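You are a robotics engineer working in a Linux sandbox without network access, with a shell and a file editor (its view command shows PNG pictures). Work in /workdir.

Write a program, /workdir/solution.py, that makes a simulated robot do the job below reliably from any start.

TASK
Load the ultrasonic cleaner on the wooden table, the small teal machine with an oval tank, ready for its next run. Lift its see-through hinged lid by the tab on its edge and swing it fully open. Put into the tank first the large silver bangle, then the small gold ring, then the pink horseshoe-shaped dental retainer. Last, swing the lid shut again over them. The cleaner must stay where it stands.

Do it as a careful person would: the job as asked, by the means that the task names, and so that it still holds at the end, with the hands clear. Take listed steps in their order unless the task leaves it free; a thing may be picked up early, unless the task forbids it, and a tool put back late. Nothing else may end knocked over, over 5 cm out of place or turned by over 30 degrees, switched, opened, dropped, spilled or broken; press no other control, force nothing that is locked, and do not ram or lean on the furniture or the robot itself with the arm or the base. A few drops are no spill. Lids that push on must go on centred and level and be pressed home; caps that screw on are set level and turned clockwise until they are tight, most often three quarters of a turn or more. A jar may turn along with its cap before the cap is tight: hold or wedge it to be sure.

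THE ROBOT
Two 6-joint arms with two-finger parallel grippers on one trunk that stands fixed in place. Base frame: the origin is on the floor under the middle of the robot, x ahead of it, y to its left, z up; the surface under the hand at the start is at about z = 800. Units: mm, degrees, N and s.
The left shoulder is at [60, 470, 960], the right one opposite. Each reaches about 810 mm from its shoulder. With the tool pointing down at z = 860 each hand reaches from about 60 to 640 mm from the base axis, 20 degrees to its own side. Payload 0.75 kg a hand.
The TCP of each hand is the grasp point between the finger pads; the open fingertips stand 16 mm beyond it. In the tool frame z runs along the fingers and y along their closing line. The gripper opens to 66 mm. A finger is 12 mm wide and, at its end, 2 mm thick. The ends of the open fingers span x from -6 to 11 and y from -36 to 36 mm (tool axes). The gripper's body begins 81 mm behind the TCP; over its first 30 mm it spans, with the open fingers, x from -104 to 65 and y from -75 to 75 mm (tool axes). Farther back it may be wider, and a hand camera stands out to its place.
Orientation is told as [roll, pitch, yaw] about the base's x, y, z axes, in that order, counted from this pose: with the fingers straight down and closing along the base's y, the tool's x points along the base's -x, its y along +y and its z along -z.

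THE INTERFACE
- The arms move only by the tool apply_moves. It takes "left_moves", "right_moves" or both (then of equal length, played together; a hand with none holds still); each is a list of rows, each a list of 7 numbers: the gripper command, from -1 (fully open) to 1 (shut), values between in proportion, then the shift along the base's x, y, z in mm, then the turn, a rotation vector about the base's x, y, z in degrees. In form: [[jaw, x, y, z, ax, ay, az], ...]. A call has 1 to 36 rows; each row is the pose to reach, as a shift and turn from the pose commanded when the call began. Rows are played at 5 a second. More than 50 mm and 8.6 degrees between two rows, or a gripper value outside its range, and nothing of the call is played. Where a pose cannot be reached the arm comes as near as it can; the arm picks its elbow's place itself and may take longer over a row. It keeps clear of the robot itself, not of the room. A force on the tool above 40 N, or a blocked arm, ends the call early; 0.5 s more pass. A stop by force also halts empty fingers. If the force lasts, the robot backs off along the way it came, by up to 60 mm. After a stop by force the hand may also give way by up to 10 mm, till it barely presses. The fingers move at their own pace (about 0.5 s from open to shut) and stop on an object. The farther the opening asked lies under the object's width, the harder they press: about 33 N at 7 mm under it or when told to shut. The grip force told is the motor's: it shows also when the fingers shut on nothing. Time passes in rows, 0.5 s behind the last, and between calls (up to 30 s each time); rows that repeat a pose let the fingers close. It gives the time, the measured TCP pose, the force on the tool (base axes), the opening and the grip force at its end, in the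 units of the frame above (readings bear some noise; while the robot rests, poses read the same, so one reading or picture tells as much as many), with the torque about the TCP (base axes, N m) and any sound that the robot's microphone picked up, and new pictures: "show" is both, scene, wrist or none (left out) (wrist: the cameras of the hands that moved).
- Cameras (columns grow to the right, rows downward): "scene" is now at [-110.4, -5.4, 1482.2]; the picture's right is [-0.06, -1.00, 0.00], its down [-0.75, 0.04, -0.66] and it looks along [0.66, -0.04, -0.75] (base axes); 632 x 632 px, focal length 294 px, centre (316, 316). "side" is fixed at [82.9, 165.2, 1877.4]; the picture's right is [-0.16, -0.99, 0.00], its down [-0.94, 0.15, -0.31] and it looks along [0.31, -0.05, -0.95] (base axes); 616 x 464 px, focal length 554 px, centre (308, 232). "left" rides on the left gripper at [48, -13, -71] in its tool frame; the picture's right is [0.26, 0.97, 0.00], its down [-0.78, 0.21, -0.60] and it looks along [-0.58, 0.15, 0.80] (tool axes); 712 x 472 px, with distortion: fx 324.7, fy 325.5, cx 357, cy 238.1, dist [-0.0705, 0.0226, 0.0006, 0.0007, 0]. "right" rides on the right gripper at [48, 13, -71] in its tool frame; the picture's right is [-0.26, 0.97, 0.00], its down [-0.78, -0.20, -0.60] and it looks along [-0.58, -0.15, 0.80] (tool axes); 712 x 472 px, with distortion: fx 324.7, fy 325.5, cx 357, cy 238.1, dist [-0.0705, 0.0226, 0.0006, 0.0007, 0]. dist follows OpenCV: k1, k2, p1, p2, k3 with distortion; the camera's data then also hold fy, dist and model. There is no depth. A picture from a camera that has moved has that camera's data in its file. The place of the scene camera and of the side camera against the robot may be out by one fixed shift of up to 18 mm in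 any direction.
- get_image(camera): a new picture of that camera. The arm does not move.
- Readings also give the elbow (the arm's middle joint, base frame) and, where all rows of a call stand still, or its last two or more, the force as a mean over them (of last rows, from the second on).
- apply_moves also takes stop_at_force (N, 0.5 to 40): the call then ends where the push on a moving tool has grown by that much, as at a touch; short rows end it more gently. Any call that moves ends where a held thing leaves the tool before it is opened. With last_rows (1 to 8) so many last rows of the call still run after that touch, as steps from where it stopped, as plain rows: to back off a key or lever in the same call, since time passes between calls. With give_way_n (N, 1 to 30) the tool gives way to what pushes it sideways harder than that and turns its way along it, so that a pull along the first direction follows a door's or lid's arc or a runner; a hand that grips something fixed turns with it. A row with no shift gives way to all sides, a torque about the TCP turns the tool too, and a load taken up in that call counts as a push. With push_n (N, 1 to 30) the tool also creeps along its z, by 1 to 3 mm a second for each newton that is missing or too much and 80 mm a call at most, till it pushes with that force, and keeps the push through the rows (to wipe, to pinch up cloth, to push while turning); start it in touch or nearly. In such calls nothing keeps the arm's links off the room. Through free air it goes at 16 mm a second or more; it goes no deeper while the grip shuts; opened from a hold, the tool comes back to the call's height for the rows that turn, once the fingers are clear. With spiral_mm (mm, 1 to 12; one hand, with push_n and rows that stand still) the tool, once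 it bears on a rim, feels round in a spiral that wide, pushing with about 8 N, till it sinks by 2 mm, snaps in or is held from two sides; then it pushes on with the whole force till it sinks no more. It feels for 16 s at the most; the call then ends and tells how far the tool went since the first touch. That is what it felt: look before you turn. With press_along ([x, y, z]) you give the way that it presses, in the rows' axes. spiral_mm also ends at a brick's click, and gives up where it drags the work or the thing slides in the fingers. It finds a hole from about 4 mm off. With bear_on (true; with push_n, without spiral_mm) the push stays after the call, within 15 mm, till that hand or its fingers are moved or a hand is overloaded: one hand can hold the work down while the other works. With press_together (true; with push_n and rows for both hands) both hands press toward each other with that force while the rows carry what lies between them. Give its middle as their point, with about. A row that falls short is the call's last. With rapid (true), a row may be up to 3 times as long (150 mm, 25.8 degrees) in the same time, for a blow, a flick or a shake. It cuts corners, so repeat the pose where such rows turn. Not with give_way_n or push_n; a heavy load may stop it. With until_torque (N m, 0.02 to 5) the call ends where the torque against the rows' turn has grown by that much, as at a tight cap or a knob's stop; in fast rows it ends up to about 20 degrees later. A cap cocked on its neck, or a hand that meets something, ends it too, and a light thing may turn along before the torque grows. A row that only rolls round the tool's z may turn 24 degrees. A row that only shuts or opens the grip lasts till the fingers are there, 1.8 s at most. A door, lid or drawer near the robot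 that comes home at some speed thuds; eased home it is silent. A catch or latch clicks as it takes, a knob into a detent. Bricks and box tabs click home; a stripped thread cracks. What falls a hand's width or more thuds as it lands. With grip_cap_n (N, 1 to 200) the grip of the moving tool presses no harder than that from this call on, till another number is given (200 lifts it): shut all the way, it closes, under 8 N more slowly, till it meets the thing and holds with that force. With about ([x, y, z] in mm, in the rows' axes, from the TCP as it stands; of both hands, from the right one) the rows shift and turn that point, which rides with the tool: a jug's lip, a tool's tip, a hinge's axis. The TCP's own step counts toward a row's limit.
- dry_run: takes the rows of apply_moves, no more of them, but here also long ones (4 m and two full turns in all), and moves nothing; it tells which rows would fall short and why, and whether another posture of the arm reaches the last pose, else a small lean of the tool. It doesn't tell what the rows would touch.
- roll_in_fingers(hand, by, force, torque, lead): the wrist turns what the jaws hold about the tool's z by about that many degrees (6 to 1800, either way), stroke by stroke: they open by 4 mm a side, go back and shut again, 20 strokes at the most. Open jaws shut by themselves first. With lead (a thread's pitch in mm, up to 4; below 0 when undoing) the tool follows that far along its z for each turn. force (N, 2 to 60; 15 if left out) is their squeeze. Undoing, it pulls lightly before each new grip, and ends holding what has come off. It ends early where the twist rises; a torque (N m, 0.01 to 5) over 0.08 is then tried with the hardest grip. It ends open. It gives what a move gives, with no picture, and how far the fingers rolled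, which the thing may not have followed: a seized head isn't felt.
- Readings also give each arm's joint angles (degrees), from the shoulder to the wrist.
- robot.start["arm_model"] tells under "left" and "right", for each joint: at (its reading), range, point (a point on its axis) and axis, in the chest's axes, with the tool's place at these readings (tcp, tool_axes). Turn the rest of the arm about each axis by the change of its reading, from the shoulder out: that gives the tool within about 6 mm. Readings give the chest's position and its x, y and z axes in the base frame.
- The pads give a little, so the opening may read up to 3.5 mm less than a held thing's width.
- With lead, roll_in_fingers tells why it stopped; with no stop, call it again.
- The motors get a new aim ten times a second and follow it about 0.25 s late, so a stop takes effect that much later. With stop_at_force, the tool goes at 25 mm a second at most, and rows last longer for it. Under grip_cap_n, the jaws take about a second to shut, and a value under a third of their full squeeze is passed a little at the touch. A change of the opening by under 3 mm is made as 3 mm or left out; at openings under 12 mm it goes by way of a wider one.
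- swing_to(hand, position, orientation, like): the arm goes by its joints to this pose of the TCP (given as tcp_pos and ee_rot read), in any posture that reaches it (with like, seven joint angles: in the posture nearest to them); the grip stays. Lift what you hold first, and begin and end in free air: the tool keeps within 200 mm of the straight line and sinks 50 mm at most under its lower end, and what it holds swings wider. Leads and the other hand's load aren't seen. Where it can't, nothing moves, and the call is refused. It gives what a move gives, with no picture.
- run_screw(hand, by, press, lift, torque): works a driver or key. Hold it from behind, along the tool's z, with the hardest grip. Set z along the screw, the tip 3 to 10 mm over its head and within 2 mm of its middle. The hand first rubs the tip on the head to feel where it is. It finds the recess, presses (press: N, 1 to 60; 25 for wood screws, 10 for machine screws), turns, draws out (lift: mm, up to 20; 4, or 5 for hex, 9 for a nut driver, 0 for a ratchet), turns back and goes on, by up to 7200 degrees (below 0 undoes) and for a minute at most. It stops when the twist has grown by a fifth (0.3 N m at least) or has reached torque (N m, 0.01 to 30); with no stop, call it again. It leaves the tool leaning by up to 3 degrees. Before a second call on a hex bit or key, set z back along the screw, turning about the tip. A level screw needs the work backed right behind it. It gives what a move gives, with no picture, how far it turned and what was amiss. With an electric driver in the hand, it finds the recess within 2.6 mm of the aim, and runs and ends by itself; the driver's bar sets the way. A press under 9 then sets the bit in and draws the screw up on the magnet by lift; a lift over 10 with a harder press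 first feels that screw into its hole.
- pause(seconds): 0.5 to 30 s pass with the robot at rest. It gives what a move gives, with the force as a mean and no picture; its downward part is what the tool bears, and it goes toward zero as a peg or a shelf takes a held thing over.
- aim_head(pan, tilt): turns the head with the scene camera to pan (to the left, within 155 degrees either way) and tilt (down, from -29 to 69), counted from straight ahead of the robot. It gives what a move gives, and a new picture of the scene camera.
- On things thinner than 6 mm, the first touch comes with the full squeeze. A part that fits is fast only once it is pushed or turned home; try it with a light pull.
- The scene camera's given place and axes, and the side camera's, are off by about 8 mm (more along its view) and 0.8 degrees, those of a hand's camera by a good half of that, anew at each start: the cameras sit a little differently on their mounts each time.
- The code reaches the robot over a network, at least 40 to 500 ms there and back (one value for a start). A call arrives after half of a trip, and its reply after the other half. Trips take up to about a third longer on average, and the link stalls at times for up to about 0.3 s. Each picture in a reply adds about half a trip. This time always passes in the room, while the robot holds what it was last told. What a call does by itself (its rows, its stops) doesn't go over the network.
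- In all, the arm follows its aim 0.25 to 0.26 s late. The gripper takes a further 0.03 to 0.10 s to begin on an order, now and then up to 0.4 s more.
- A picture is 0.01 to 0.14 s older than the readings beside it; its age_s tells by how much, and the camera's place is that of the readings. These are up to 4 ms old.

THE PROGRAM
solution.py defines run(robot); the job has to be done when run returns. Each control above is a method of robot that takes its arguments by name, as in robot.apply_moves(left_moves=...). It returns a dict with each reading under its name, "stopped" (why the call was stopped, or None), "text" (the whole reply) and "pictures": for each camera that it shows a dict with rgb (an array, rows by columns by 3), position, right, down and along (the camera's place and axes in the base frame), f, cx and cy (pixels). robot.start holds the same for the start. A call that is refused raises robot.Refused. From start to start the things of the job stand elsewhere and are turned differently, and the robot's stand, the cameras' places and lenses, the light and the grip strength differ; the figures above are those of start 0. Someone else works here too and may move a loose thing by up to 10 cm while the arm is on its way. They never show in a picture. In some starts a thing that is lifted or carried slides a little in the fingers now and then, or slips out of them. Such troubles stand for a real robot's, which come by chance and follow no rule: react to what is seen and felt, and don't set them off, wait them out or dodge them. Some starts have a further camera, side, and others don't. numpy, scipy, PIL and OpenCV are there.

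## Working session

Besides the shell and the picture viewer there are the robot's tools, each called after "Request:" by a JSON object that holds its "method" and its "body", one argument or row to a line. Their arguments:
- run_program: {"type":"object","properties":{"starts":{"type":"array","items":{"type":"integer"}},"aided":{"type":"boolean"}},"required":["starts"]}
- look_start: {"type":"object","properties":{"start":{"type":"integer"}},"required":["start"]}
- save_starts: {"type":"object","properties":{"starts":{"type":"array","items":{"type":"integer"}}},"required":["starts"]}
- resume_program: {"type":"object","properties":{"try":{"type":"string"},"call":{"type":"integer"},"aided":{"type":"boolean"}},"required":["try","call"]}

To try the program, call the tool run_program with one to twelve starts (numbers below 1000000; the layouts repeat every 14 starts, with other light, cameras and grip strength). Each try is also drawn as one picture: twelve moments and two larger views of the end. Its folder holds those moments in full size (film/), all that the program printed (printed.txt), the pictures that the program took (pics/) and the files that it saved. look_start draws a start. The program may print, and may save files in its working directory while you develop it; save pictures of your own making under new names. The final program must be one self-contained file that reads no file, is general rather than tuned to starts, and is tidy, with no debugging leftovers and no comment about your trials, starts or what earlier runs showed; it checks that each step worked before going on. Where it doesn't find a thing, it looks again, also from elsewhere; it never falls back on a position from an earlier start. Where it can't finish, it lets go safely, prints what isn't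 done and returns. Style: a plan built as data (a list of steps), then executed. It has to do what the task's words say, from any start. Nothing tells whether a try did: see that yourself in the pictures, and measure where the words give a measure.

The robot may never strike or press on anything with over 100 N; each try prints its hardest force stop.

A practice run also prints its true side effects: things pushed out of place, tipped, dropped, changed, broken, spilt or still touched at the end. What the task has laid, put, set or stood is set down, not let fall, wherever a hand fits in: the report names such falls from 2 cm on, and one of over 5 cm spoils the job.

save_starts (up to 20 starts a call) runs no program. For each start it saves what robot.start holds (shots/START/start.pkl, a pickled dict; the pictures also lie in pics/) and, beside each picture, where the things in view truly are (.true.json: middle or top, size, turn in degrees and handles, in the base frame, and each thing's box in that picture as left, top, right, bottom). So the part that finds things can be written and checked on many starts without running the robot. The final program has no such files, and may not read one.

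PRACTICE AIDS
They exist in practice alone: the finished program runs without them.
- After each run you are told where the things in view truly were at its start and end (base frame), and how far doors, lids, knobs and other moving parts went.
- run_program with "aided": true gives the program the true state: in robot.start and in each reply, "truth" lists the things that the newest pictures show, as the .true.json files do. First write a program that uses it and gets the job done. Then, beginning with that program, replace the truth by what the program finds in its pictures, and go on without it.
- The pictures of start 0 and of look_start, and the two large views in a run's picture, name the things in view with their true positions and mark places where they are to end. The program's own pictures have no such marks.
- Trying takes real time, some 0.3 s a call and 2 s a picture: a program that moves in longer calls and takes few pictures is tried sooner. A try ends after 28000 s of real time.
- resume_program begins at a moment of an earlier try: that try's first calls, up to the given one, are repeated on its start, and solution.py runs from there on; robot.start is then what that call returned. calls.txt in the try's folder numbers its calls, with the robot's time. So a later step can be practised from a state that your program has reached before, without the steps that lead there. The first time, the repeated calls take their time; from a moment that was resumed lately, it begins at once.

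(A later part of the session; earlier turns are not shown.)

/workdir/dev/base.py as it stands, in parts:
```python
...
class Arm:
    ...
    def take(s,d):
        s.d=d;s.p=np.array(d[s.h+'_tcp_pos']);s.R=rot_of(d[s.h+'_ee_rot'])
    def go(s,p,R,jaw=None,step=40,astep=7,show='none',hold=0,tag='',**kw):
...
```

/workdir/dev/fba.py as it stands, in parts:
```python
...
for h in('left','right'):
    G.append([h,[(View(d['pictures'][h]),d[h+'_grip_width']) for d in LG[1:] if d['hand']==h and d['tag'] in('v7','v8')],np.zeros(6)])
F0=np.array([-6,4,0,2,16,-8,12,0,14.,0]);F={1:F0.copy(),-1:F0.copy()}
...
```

```bash
cd /workdir; mkdir -p src; cat > src/a_geo.py <<'E'
import cv2
import numpy as np
from scipy.optimize import least_squares
from scipy.spatial.transform import Rotation


class Trouble(Exception):
    """A step could not be done."""


# ---------------------------------------------------------------- geometry (mm, degrees)

inv, norm = np.linalg.inv, np.linalg.norm
UP = np.array([0.0, 0.0, 1.0])
TOOL_DOWN = np.diag([-1.0, 1.0, -1.0])


def turn(vector):
    """Rotation matrix of a rotation vector."""
    return Rotation.from_rotvec(np.array(vector, float), degrees=True).as_matrix()


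def turn_vector(matrix):
    return Rotation.from_matrix(matrix).as_rotvec(degrees=True)


def about(axis, angle):
    """Rotation matrices about a coordinate axis, for one angle or an array of them."""
    a = np.radians(np.asarray(angle, float))
    i, j = (axis + 1) % 3, (axis + 2) % 3
    R = np.zeros(a.shape + (3, 3))
    R[..., axis, axis] = 1
    R[..., i, i] = R[..., j, j] = np.cos(a)
    R[..., j, i], R[..., i, j] = np.sin(a), -np.sin(a)
    return R


def pose(R=np.eye(3), p=(0, 0, 0)):
    R, p = np.asarray(R, float), np.asarray(p, float)
    T = np.zeros(np.broadcast_shapes(R.shape[:-2], p.shape[:-1]) + (4, 4))
    T[..., :3, :3], T[..., :3, 3], T[..., 3, 3] = R, p, 1
    return T


def apply(T, points):
    """Points carried by a pose; an array of poses gives one set of points for each."""
    points = np.asarray(points, float)
    if points.ndim == 1:
        return T[..., :3, :3] @ points + T[..., :3, 3]
    return points @ np.swapaxes(T[..., :3, :3], -1, -2) + T[..., None, :3, 3]


def nudge(x, centre=np.zeros(3)):
    """The motion that shifts by x[:3] and turns by x[3:] about a centre."""
    R = turn(x[3:6])
    return pose(R, x[:3] + centre - R @ centre)


def axes_matrix(*columns):
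    u, _, v = np.linalg.svd(np.array(columns, float).T)
    return u @ v


def grid(*axes):
    """All combinations of the given values, one flat array for each axis."""
    return [g.ravel() for g in np.meshgrid(*[np.asarray(a, float) for a in axes], indexing="ij")]


def heading(vector):
    return np.degrees(np.arctan2(vector[..., 1], vector[..., 0]))


def wrap(angle):
    return (angle + 180) % 360 - 180


def oval(a, b, z, centre=(0, 0), n=48):
    t = np.arange(n) * 2 * np.pi / n
    return np.stack([centre[0] + a * np.cos(t), centre[1] + b * np.sin(t), np.full(n, float(z))], 1)


def rounded_box(low, high, radius):
    low, high = np.array(low) + radius, np.array(high) - radius
    u, v = np.radians(grid(np.linspace(0, 90, 5), np.linspace(0, 90, 5)))
    octant = radius * np.stack([np.cos(u) * np.cos(v), np.sin(u) * np.cos(v), np.sin(v)], 1)
    corners = np.stack(grid([-1, 1], [-1, 1], [-1, 1]), 1)
    return np.concatenate([np.where(c > 0, high, low) + octant * c for c in corners])
E
cat > src/b_arm.py <<'E'


# ---------------------------------------------------------------- the arms

UPPER_ARM, FOREARM, HAND, SHOULDER_BEND = 305.9, 300.0, 200.0, 11.3
JOINT_LOW = np.array([-170.0, -98, 28, -165, 14, -168])
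JOINT_HIGH = np.array([170.0, 64, 165, 165, 120, 168])
JOINT_FRICTION = np.array([0.25, 1.05, 0.55, 0.3, 0.35, 0.25])
JAW_OPEN = 66.0
FINGERTIP = np.array([2.5, 0.0, 16.5])


class Arm:
    """One arm. Its poses and joints are the true ones as far as they are known: readings plus offsets."""

    def __init__(self, robot, side):
        self.robot, self.side = robot, side
        self.sign = 1 if side == "right" else -1
        model = robot.start["arm_model"][side]
        self.shoulder = np.array(robot.start["chest position"]) + model["point"][1]
        self.offsets = np.zeros(6)
        self.mount = None
        self.opening = JAW_OPEN
        self.load = None
        self.read(robot.start)
        self.command = self.reading.copy()
        self.lag = np.stack([np.zeros(6), JOINT_FRICTION], 1)
        self.lag_doubt = np.array([np.diag([1.0, (0.3 * f) ** 2]) for f in JOINT_FRICTION])
        self.way = np.zeros(6)

    def links(self, q):
        """Elbow, wrist and tool pose at these joint angles."""
        q = np.asarray(q, float)
        waist = about(2, self.sign * q[..., 0])
        elbow = self.shoulder + UPPER_ARM * (waist @ about(1, q[..., 1] + SHOULDER_BEND))[..., 2]
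        forearm = waist @ about(1, q[..., 1] + q[..., 2])
        wrist = elbow + FOREARM * forearm[..., 2]
        R = forearm @ about(2, self.sign * q[..., 3]) @ about(1, q[..., 4]) @ about(2, self.sign * q[..., 5])
        return elbow, wrist, pose(R, wrist + HAND * R[..., 2])

    def forward(self, q):
        return self.links(q)[2]

    def inverse(self, T):
        """Joint angles for tool poses; a pose out of reach gives the stretched arm."""
        w = T[..., :3, 3] - HAND * T[..., :3, 2] - self.shoulder
        d = norm(w, axis=-1)

        def corner(near, far):
            return np.degrees(np.arccos(np.clip((near ** 2 + d ** 2 - far ** 2) / (2 * near * d), -1, 1)))

        slope = np.degrees(np.arccos(w[..., 2] / d))
        shoulder = slope - corner(UPPER_ARM, FOREARM) - SHOULDER_BEND
        forearm = slope + corner(FOREARM, UPPER_ARM)
        M = np.swapaxes(about(2, heading(w)) @ about(1, forearm), -1, -2) @ T[..., :3, :3]
        roll, spin = heading(M[..., 2]), np.degrees(np.arctan2(M[..., 2, 1], -M[..., 2, 0]))
        bend = np.degrees(np.arccos(np.clip(M[..., 2, 2], -1, 1)))
        return np.stack([self.sign * heading(w), shoulder, forearm - shoulder,
                         self.sign * roll, bend, self.sign * spin], -1)

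    @staticmethod
    def room(q):
        """How many degrees the tightest joint has left."""
        return np.minimum(q - JOINT_LOW, JOINT_HIGH - q).min(-1)

    @property
    def joints(self):
        return self.motors + self.offsets

    @property
    def pose(self):
        return self.forward(self.joints)

    def read(self, reply):
        R = Rotation.from_euler("xyz", reply[self.side + "_ee_rot"], degrees=True).as_matrix()
        self.reading = pose(R @ TOOL_DOWN, reply[self.side + "_tcp_pos"])
        self.motors = self.inverse(self.reading)
        self.width = reply[self.side + "_grip_width"]
        self.reply = reply

    def play(self, targets, **options):
        """Send commanded poses as rows, adding rows between those that lie too far apart."""
        jaw = float(np.clip(1 - 2 * self.opening / JAW_OPEN, -1, 1))
        poses = [self.command]
        for T in targets:
            last = poses[-1]
            shift, spin = T[:3, 3] - last[:3, 3], turn_vector(T[:3, :3] @ last[:3, :3].T)
            n = int(max(norm(shift) / 46, norm(spin) / 7.5)) + 1
            poses += [pose(turn(spin * k / n) @ last[:3, :3], last[:3, 3] + shift * k / n) for k in range(1, n + 1)]
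        poses = poses[1:]
        while poses:
            spins = [turn_vector(T[:3, :3] @ self.command[:3, :3].T) for T in poses[:36]]
            count = next((k for k, spin in enumerate(spins) if norm(spin) > 75), len(spins))
            rows = [[jaw, *map(float, T[:3, 3] - self.command[:3, 3]), *map(float, spin)]
                    for T, spin in zip(poses[:count], spins)]
            self.read(self.robot.apply_moves(**{self.side + "_moves": rows}, **options))
            self.command, poses = poses[count - 1], poses[count:]
            if self.reply["stopped"] or "out of reach" in self.reply["text"]:
                self.command = self.forward(self.motors - self.lag[:, 0])
                self.lag_doubt[:, 0, 0] += 1.0
                self.way[:] = 0
                return False
        return True

    def follow(self, path, free=True, **options):
        """Pass through joint angles, one row each. Each joint is led by as much as its friction holds it back."""
        began, at, targets = self.motors, self.motors.copy(), []
        for q in np.atleast_2d(path) - self.offsets:
            moving = np.abs(q - at) > 0.04
            self.way = np.where(moving, np.sign(q - at), 0.6 * self.way)
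            at = np.where(moving, q, at)
            targets.append(self.forward(at - self.lag[:, 0] + self.way * self.lag[:, 1]))
        if not self.play(targets, **options):
            return False
        if free:
            self.learn_lag(began)
        return True

    def learn_lag(self, began):
        """Update each joint's sag and friction from how far it stayed behind its command."""
        behind = self.motors - self.inverse(self.command)
        travel = np.abs(self.motors - began)
        self.lag_doubt[:, 0, 0] += (0.03 + 0.012 * travel[:3].sum() + 0.004 * travel[3:].sum()) ** 2
        for j in np.flatnonzero(np.abs(self.way) == 1):
            h = np.array([1.0, -self.way[j]])
            gain = self.lag_doubt[j] @ h / (h @ self.lag_doubt[j] @ h + 0.08 ** 2)
            self.lag[j] += gain * (behind[j] - h @ self.lag[j])
            self.lag_doubt[j] -= np.outer(gain, h @ self.lag_doubt[j])
        self.lag[:, 1] = np.clip(self.lag[:, 1], 0.3 * JOINT_FRICTION, 2.2 * JOINT_FRICTION)

    def line(self, target, step, start=None):
        """Joint angles along the straight line to a pose."""
        start = self.pose if start is None else start
        shift, spin = target[:3, 3] - start[:3, 3], turn_vector(target[:3, :3] @ start[:3, :3].T)
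        n = int(max(norm(shift) / step, norm(spin) / (0.4 * step))) + 1
        t = np.arange(1, n + 1)[:, None] / n
        return self.inverse(pose(turn(spin * t) @ start[:3, :3], start[:3, 3] + shift * t))

    def miss(self, target):
        return apply(target, FINGERTIP) - apply(self.pose, FINGERTIP)

    def reach(self, target, step=12, within=1.5, tries=4):
        """Go straight to a pose and correct until the fingertips are there."""
        for _ in range(tries):
            if not self.follow(self.line(target, step)):
                return False
            if norm(self.miss(target)) < within:
                return True
        return norm(self.miss(target)) < within + 2

    def grip(self, opening, rows=3, **options):
        self.opening = opening
        self.play([self.command] * rows, **options)
        return self.width
E
cat > src/c_vis.py <<'E'


# ---------------------------------------------------------------- pictures

class View:
    """A picture without lens distortion, and the camera's pose in the base frame."""

    def __init__(self, picture):
        rgb = picture["rgb"]
        self.focal = np.array([picture["f"], picture.get("fy", picture["f"])])
        self.centre = np.array([picture["cx"], picture["cy"]])
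        self.size = np.array(rgb.shape[1::-1])
        if "dist" in picture:
            K = np.array([[self.focal[0], 0, self.centre[0]], [0, self.focal[1], self.centre[1]], [0, 0, 1]])
            maps = cv2.initUndistortRectifyMap(K, np.array(picture["dist"], float), None, K,
                                               rgb.shape[1::-1], cv2.CV_32FC1)
            rgb = cv2.remap(rgb, *maps, cv2.INTER_CUBIC, borderMode=cv2.BORDER_REPLICATE)
        self.rgb = rgb.astype(np.float32)
        self.pose = pose(axes_matrix(picture["right"], picture["down"], picture["along"]), picture["position"])
        smooth = cv2.GaussianBlur(self.rgb, (0, 0), 0.8)
        self.light = smooth.mean(2)
        self.blue = np.log((smooth[..., 2] + 25) / (smooth[..., 0] + 25))
        self.hidden = np.zeros(rgb.shape[:2], np.float32)

    def pixels(self, points):
        """Pixels of points given in the camera's frame."""
        return points[..., :2] / np.maximum(points[..., 2:], 5) * self.focal + self.centre

    def project(self, points):
        return self.pixels(apply(inv(self.pose), points))

    def inside(self, pixels, border=0):
        return ((pixels >= border) & (pixels <= self.size - 1 - border)).all(-1)

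    @staticmethod
    def sample(image, pixels):
        """Image values at a two-dimensional array of pixels."""
        pixels = pixels.astype(np.float32)
        return cv2.remap(image, pixels[..., 0], pixels[..., 1], cv2.INTER_LINEAR, borderMode=cv2.BORDER_REPLICATE)


def fill_hull(image, pixels, value):
    hull = cv2.convexHull(np.round(np.clip(pixels, -5e3, 5e3) * 8).astype(np.int32))
    cv2.fillConvexPoly(image, hull, value, shift=3)


def hull_samples(view, points, spacing):
    """Evenly spaced samples on the outline of a convex body: their pixels, outward normals and places."""
    uv = view.pixels(points)
    first = cv2.convexHull(uv.astype(np.float32), returnPoints=False)[:, 0]
    second = np.roll(first, -1)
    edge = uv[second] - uv[first]
    length = norm(edge, axis=1) + 1e-9
    ends = np.r_[0, np.cumsum(length)]
    along = np.arange(spacing / 2, min(ends[-1], 8000), spacing)
    k = np.searchsorted(ends, along) - 1
    t = ((along - ends[k]) / length[k])[:, None]
    a, b = points[first[k]], points[second[k]]
    t_space = t * a[:, 2:] / (t * a[:, 2:] + (1 - t) * b[:, 2:])
    normal = edge[k, ::-1] * [1, -1] / length[k, None]
    pixel = uv[first[k]] + edge[k] * t
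    keep = view.inside(pixel, 5)
    return pixel[keep], normal[keep], (a + (b - a) * t_space)[keep]


def profiles(view, images, pixels, normals, reach):
    """For each image, the values one pixel before and behind the places along each normal."""
    s = np.arange(-reach - 1, reach + 1.01, 0.5)
    line = pixels[:, None] + s[:, None] * normals[:, None]
    values = [view.sample(image, line) for image in images]
    return s[2:-2], [(v[:, :-4], v[:, 4:]) for v in values]


def best_peak(s, score, reach):
    """Place and height of the strongest nearby peak in each row."""
    peak = np.zeros(score.shape, bool)
    peak[:, 1:-1] = (score[:, 1:-1] >= score[:, :-2]) & (score[:, 1:-1] >= score[:, 2:])
    k = np.argmax(np.sqrt(np.maximum(score, 0)) * np.exp(-0.5 * (s / reach) ** 2) * peak, 1)
    row, k = np.arange(len(score)), np.clip(k, 1, len(s) - 2)
    a, b, c = score[row, k - 1], score[row, k], score[row, k + 1]
    fine = np.clip(0.5 * (a - c) / np.minimum(a - 2 * b + c, -1e-6), -0.5, 0.5)
    return s[k] + 0.5 * fine, b * peak[row, k] * (a > 0) * (c > 0)


def solve(residuals, x, sigma, weights, scale, rounds=3):
    """Robust Gauss-Newton steps on x, which is expected within sigma of zero."""
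    for _ in range(rounds):
        r = residuals(x)
        J = np.stack([(residuals(x + 0.02 * e) - r) / 0.02 for e in np.eye(len(x))], 1)
        w = weights / (1 + (r / scale) ** 2)
        H = J.T @ (J * w[:, None]) + np.diag(1 / sigma ** 2)
        x = x - np.linalg.solve(H, J.T @ (w * r) + x / sigma ** 2)
    return x


# ---------------------------------------------------------------- the fingers in the hand's camera

# Cross-sections of a finger: z, then its span in x and, from the pad outward, in y.
FINGER = [(16.6, -2.4, 7.5, 0.0, 1.8), (-20.0, -15.2, 15.0, 3.4, 17.4), (-45.0, -24.0, 22.0, 5.0, 38.0),
          (-62.0, -30.0, 22.0, 6.0, 40.0)]


def finger_corners(side, width, sections):
    return np.array([[x, side * (width / 2 + y), z] for z, *span in sections for x in span[:2] for y in span[2:]])


def hide_fingers(view, mount, width):
    for side in (1, -1):
        for k in range(len(FINGER) - 1):
            corners = finger_corners(side, width, FINGER[k:k + 2])
            fill_hull(view.hidden, view.pixels(apply(inv(mount), corners)), 1)
    view.hidden = cv2.dilate(view.hidden, np.ones((9, 9), np.uint8))


def fit_mount(views, width, told):
    """The camera's true pose on the tool, from the outlines of the dark fingers; and the share that fits."""
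    x, sigma = np.zeros(6), np.array([5, 5, 5, 0.05, 0.05, 0.05])
    for reach in (45, 35, 25, 15, 8, 5, 3, 3):
        to_camera = inv(nudge(x, told[:3, 3]) @ told)
        found = []
        for view, side in [(view, side) for view in views for side in (1, -1)]:
            corners = apply(to_camera, finger_corners(side, width, FINGER[:2]))
            pixel, normal, place = hull_samples(view, corners, 3)
            place = apply(inv(to_camera), place)
            s, [(inner, outer)] = profiles(view, [view.light], pixel, normal, reach)
            still_finger = np.maximum.accumulate(inner, 1) < 110
            shift, height = best_peak(s, (outer - inner) * still_finger, 2 * reach)
            weight = np.clip((height - 8) / 15, 0, 1) * (place[:, 2] > -19)
            found.append((place, pixel + shift[:, None] * normal, normal, weight))
        place, edge, normal, weight = map(np.concatenate, zip(*found))

        def residuals(x):
            return ((views[0].pixels(apply(inv(nudge(x, told[:3, 3]) @ told), place)) - edge) * normal).sum(1)

        x = solve(residuals, x, sigma, weight, reach / 5)
    share = (weight * (np.abs(residuals(x)) < 0.8)).sum() / (place[:, 2] > -19).sum()
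    return nudge(x, told[:3, 3]) @ told, share


# ---------------------------------------------------------------- the cleaner
# Its frame: origin on the table under the middle of its base, y from the tab toward the hinge.

TANK_MIDDLE = np.array([0.0, 15.3])
TANK_OUTER, TANK_INNER = np.array([92.7, 60.2]), np.array([84.0, 52.0])
BASE_TOP, TANK_FLOOR, TANK_RIM = 55.0, 60.0, 110.0
HINGE = np.array([0.0, 79.0, 113.0])
LID_OPEN = 100.0
TAB_WIDTH = 31.0

# Convex parts: corner points, and how blue each looks (the table counts as 0).
PARTS = {
    "base": (rounded_box([-93.7, -84.2, 2], [93.7, 79.3, BASE_TOP], 14.2), 3),
    "button": (np.concatenate([oval(10.1, 10.1, z, (45, -65), 16) for z in (BASE_TOP, 62)]), 1),
    "hinge": (rounded_box([-19.7, 70, 70], [19.7, 85.6, 109.1], 1), 1),
    "tank": (np.concatenate([oval(*TANK_OUTER, z, TANK_MIDDLE) for z in (BASE_TOP, 108)]), 1),
    "lid": (np.concatenate([oval(91.5 * k, 59.5 * k, z, TANK_MIDDLE) for k, z in ((1, 114.4), (0.6, 116))]), 2),
    "tab": (rounded_box([-15.8, -57.6, 112.8], [15.8, -40.9, 116.3], 1), 3),
}
LID_PARTS = ("lid", "tab")


def lid_pose(angle):
    """Carries points of the shut lid to where they are when it is open by this angle."""
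    R = about(0, -np.asarray(angle, float))
    return pose(R, HINGE - R @ HINGE)


def paint_cleaner(view, T, angle, image):
    """Paint part numbers, far parts first, for the cleaner at pose T in the camera's frame."""
    eye = inv(T)[:3, 3]
    behind = {"hinge": eye[1] < 72, "button": (eye[:2] - [45, -65]) @ [0.35, -0.93] < -15}
    names = ["base", *[n for n in behind if behind[n]], "tank", *[n for n in behind if not behind[n]], *LID_PARTS]
    bodies = [apply(T @ lid_pose(angle * (name in LID_PARTS)), PARTS[name][0]) for name in names]
    for k, body in enumerate(bodies):
        fill_hull(image, view.pixels(body), k + 1)
    return names, bodies, np.array([0] + [PARTS[name][1] for name in names])


def cleaner_edges(view, T, angle, reach):
    """The visible outline of the cleaner's parts, and the edges found within reach of it."""
    labels = np.zeros(view.light.shape, np.uint8)
    names, bodies, blueness = paint_cleaner(view, T, angle, labels)
    outline = []
    for k, (name, body) in enumerate(zip(names, bodies), 1):
        pixel, normal, place = hull_samples(view, body, 2 if name in ("tab", "button") else 4)
        inner, outer, at = [tuple(np.round(pixel + d * normal).astype(int).T[::-1]) for d in (-2, 2, 0)]
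        keep = (labels[inner] == k) & (labels[outer] < k) & (view.hidden[at] == 0)
        on_lid = name in LID_PARTS
        place = apply(inv(T @ lid_pose(angle * on_lid)), place)
        sign = np.sign(blueness[k] - blueness[labels[outer]])
        outline.append([a[keep] for a in (pixel, normal, place, sign, np.full(len(keep), name))])
    pixel, normal, place, sign, part = map(np.concatenate, zip(*outline))
    if len(pixel) < 30:
        return None
    s, (blue, light, hidden) = profiles(view, [view.blue, view.light, view.hidden], pixel, normal, reach)
    d_blue = blue[0] - blue[1]
    d_light = np.abs(light[0] - light[1]) / (0.5 * (light[0] + light[1]) + 60)
    expected = d_blue * sign[:, None]
    score = np.where(sign[:, None] != 0, expected + 0.5 * d_light * (expected > 0), 0.6 * (np.abs(d_blue) + d_light))
    shift, height = best_peak(s, score * (hidden[0] + hidden[1] == 0), reach)
    return place, part, pixel + shift[:, None] * normal, normal, np.clip((height - 0.03) / 0.1, 0, 1), shift


class Sighting:
    """The cleaner's pose in a camera's frame and its lid's angle, fitted to the edges in one picture."""

    def __init__(self, view, guess, angle, doubt, reaches):
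        """doubt: how many mm and degrees the guessed pose, and how many degrees the lid's angle, may be off."""
        x, sigma = np.zeros(7), np.array([doubt[0]] * 3 + [doubt[1]] * 3 + [doubt[2]])
        centre = apply(guess, [0, 0, 90])
        self.pose, self.angle, self.share, self.count, self.lid_share = guess, angle, 0.0, 0, 0.0
        for reach in reaches:
            edges = cleaner_edges(view, self.pose, self.angle, reach)
            if edges is None:
                return
            place, part, edge, normal, weight, _ = edges
            on_lid = np.isin(part, LID_PARTS)

            def residuals(x):
                points = np.where(on_lid[:, None], apply(lid_pose(angle + x[6]), place), place)
                return ((view.pixels(apply(nudge(x, centre) @ guess, points)) - edge) * normal).sum(1)

            x = solve(residuals, x, sigma, weight * min(0.15, 1.5 / reach), reach / 5)
            self.pose, self.angle = nudge(x, centre) @ guess, angle + x[6]
        fits = (np.abs(residuals(x)) < 1.2) & (weight > 0.15)
        self.share, self.count = fits.mean(), int(fits.sum())
        self.lid_share = fits[on_lid].sum() / max(on_lid.sum(), 20)


def aim_at_cleaner(view, T, angle):
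    """Turn a rough pose in the camera's frame so that the cleaner's shape covers the bluest patch nearby."""
    labels = np.zeros(view.light.shape, np.uint8)
    blueness = paint_cleaner(view, T, angle, labels)[2]

    def small(image):
        return cv2.resize(image.astype(np.float32), None, fx=0.25, fy=0.25, interpolation=cv2.INTER_AREA)

    shape = small(np.minimum(blueness[labels], 2))
    near = cv2.dilate((shape > 0).astype(np.uint8), np.ones((15, 15), np.uint8)) > 0
    if not near.any():
        return T
    shape = np.where(near, shape - shape[near].mean(), 0).astype(np.float32)
    blue = np.clip(view.blue, -0.5, 0.4)
    blue = small((blue - blue[view.hidden == 0].mean()) * (1 - view.hidden))
    match = cv2.matchTemplate(np.pad(blue, 18), shape, cv2.TM_CCORR)
    right, down = np.degrees((np.array(cv2.minMaxLoc(match)[3]) - 18) * 4 / view.focal)
    return pose(turn([-down, right, 0])) @ T
E
cat > /tmp/a.py <<'E'
import pickle,time
for f in('a_geo','b_arm','c_vis'):exec(open(f'src/{f}.py').read())
from PIL import Image
np.set_printoptions(precision=2,suppress=True,linewidth=200)
class R:pass
W=Image.new('RGB',(712*3,472*2));k=0
for s in range(34):
    r=R();r.start=pickle.load(open(f'shots/{s}/start.pkl','rb'));o=[]
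    for h in('left','right'):
        a=Arm(r,h);v=View(r.start['pictures'][h]);told=inv(a.reading)@v.pose;m,sh=fit_mount([v],66,told);o.append((m[:3,3]-told[:3,3],round(sh,2)))
        if s in(0,4,12):
            hide_fingers(v,m,66);im=(255*(v.rgb.clip(0,255)/255)**.6);im[...,0]+=60*v.hidden;W.paste(Image.fromarray(im.clip(0,255).astype('u1')),((k//2)*712,(k%2)*472));k+=1
    if min(o[0][1],o[1][1])<.8 or s==12:print(s,*o[0],*o[1])
W.save('v/z.png')
E
time python3 /tmp/a.py
```

```text
0 [ 5.18 -2.   -4.95] 0.67 [ 8.59 -0.47 -3.61] 0.85
2 [ 2.05  4.77 -0.78] 0.74 [-3.08  1.17 -1.83] 0.96
4 [-0.8  -0.63  2.56] 0.98 [ 0.24  1.99 -2.85] 0.79
5 [-10.57   0.9    6.96] 0.92 [ 0.62 -2.21  3.58] 0.67
7 [-0.2   6.31 -3.85] 0.93 [-0.47 -3.49  3.68] 0.71
12 [  0.12  -2.57 -14.4 ] 0.95 [ 5.31 -2.25 -3.8 ] 1.0
15 [-0.67  3.48 -1.25] 0.93 [-5.27  1.5   4.44] 0.65
18 [ 6.05 -4.08 -3.15] 0.71 [ 2.11 -0.24  0.61] 0.75
20 [-7.38 -1.48  6.  ] 0.63 [ 2.71 -1.52 -4.84] 0.85
21 [ 0.23 -0.06 -0.5 ] 0.89 [-0.06  6.47 -7.06] 0.79
22 [2.81 0.56 3.1 ] 0.96 [-1.48  1.08 -2.39] 0.64
24 [-5.23  3.39  0.45] 0.79 [-1.37 -2.37  0.78] 0.9
25 [-0.42  3.88 -3.21] 0.74 [0.89 5.08 5.41] 0.84
26 [ 3.11 -4.18  5.02] 0.91 [-0.32  0.21 -5.19] 0.74
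28 [-2.51 -3.15 -0.  ] 0.75 [-3.62  0.12  2.87] 0.95
real	0m3.769s
user	0m4.029s
sys	0m0.133s
```

View /workdir/v/z.png

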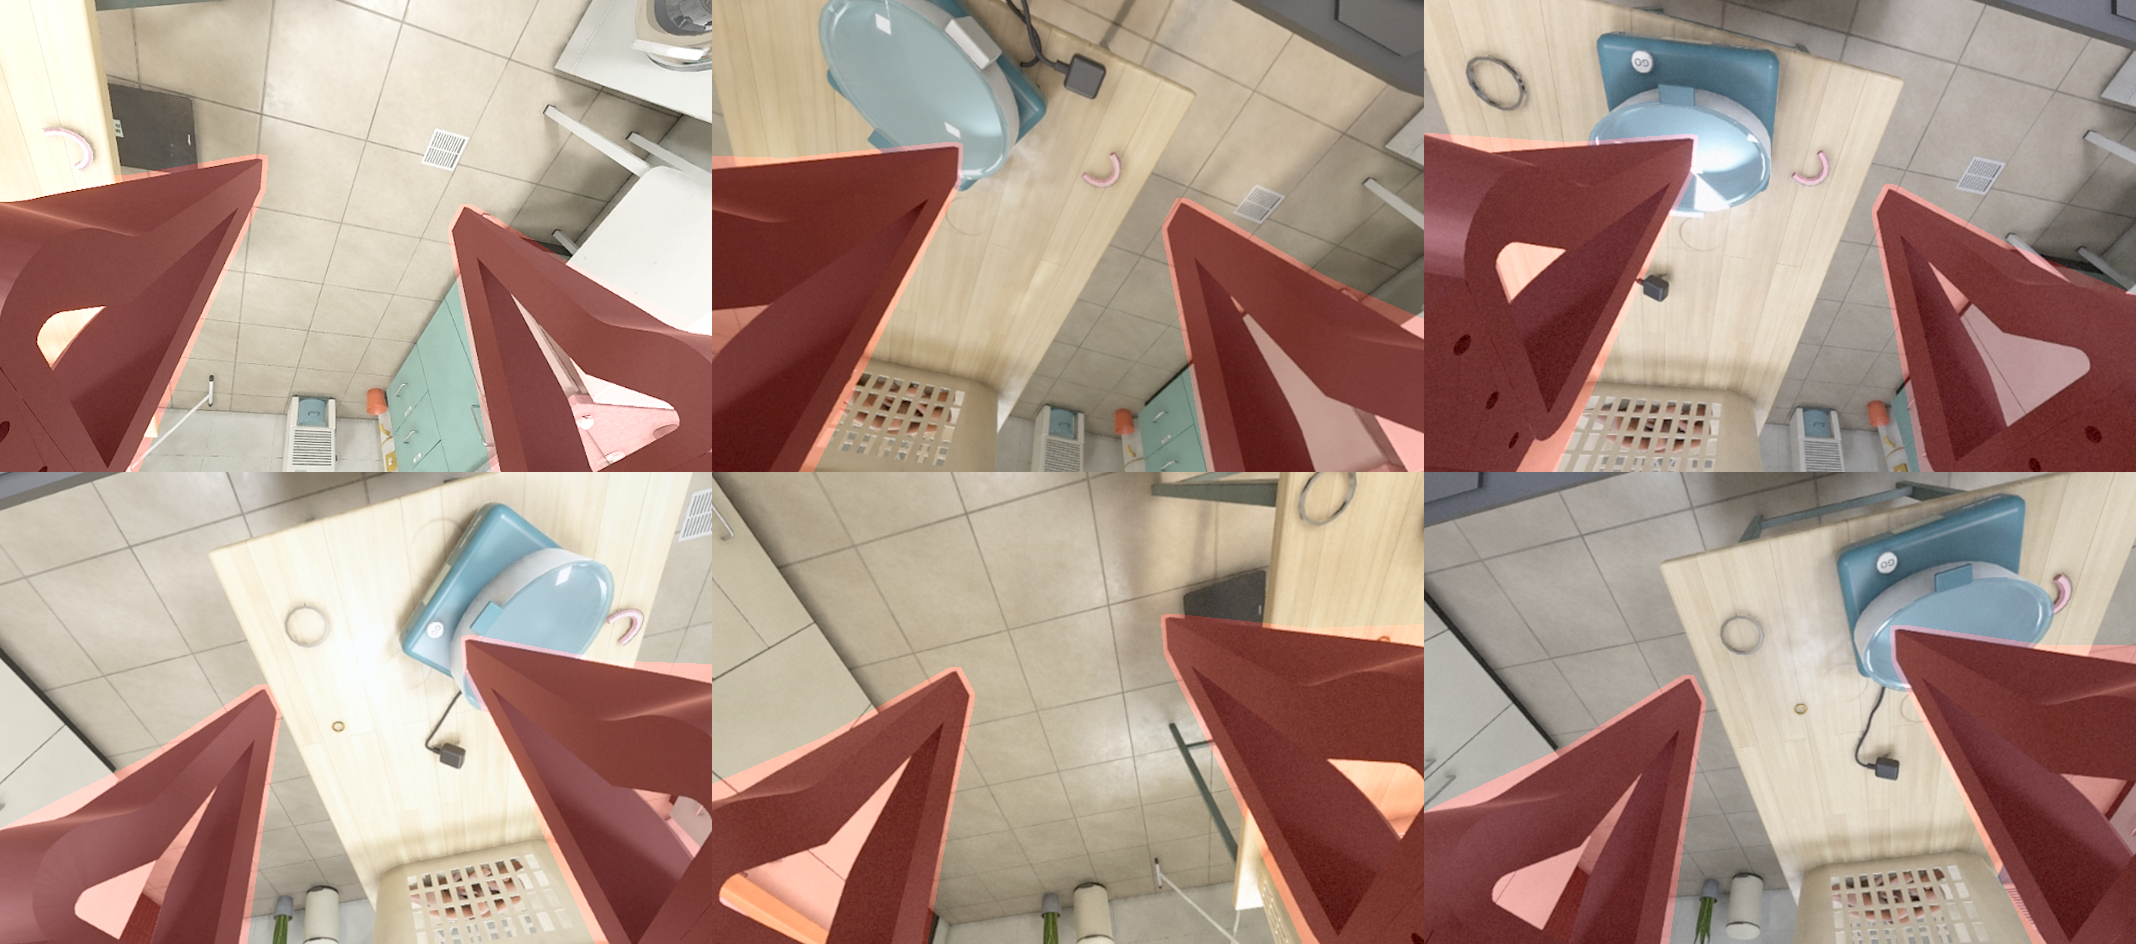

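```bash
cd /workdir; cat > /tmp/a.py <<'E'
import pickle,time
for f in('a_geo','b_arm'):exec(open(f'src/{f}.py').read())
src=open('src/c_vis.py').read()
np.set_printoptions(precision=2,suppress=True,linewidth=200)
class R:pass
S=[]
for s in range(34):
    r=R();r.start=pickle.load(open(f'shots/{s}/start.pkl','rb'));S.append(r)
base=None
for rot,bias in((.05,.01),(.3,.01),(.05,1),(.3,1)):
    t=src.replace('np.zeros(6), np.array([5, 5, 5, 0.05, 0.05, 0.05])',f'np.zeros(7), np.array([5,5,5,{rot},{rot},{rot},{bias}])').replace("@ told), place)) - edge) * normal).sum(1)","@ told), place)) - edge) * normal).sum(1)+x[6]").replace("return nudge(x, told[:3, 3]) @ told, share","return x,share,np.median(np.abs(residuals(x)[weight>.5])),weight.mean()")
    exec(t);o=[]
    for r in S:
        for h in('left','right'):
            a=Arm(r,h);v=View(r.start['pictures'][h]);x,sh,md,wm=fit_mount([v],66,inv(a.reading)@v.pose);o.append([*x,sh,md,wm])
    o=np.array(o)
    if base is None:base=o
    print(rot,bias,'mean',o.mean(0),'\n std',o.std(0),'min share',np.sort(o[:,7])[:5],'maxdiff',np.abs(o-base)[:,:3].max(0))
E
time python3 /tmp/a.py
```

```text
0.05 0.01 mean [-0.06  0.17 -0.15 -0.01 -0.    0.01 -0.    0.88  0.22  0.58] 
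 std [3.65 2.9  4.38 0.07 0.02 0.1  0.   0.1  0.1  0.03] min share [0.63 0.64 0.65 0.67 0.67] maxdiff [0. 0. 0.]
0.3 0.01 mean [ 0.03  0.22 -0.08 -0.01 -0.09  0.05 -0.    0.94  0.09  0.59] 
 std [3.61 2.82 4.41 0.22 0.23 0.26 0.   0.05 0.02 0.03] min share [0.77 0.79 0.83 0.85 0.86] maxdiff [0.92 0.81 0.61]
0.05 1 mean [-0.04  0.17 -0.25 -0.01 -0.01  0.01 -0.08  0.88  0.21  0.58] 
 std [3.65 2.9  4.3  0.06 0.02 0.1  0.4  0.1  0.07 0.04] min share [0.62 0.62 0.62 0.63 0.7 ] maxdiff [0.38 0.1  2.15]
0.3 1 mean [ 0.06  0.22 -0.21 -0.01 -0.09  0.05 -0.09  0.94  0.1   0.59] 
 std [3.63 2.82 4.44 0.22 0.23 0.26 0.13 0.05 0.02 0.03] min share [0.74 0.78 0.82 0.83 0.84] maxdiff [0.94 0.8  0.78]
real	0m9.410s
user	0m10.149s
sys	0m0.349s
```

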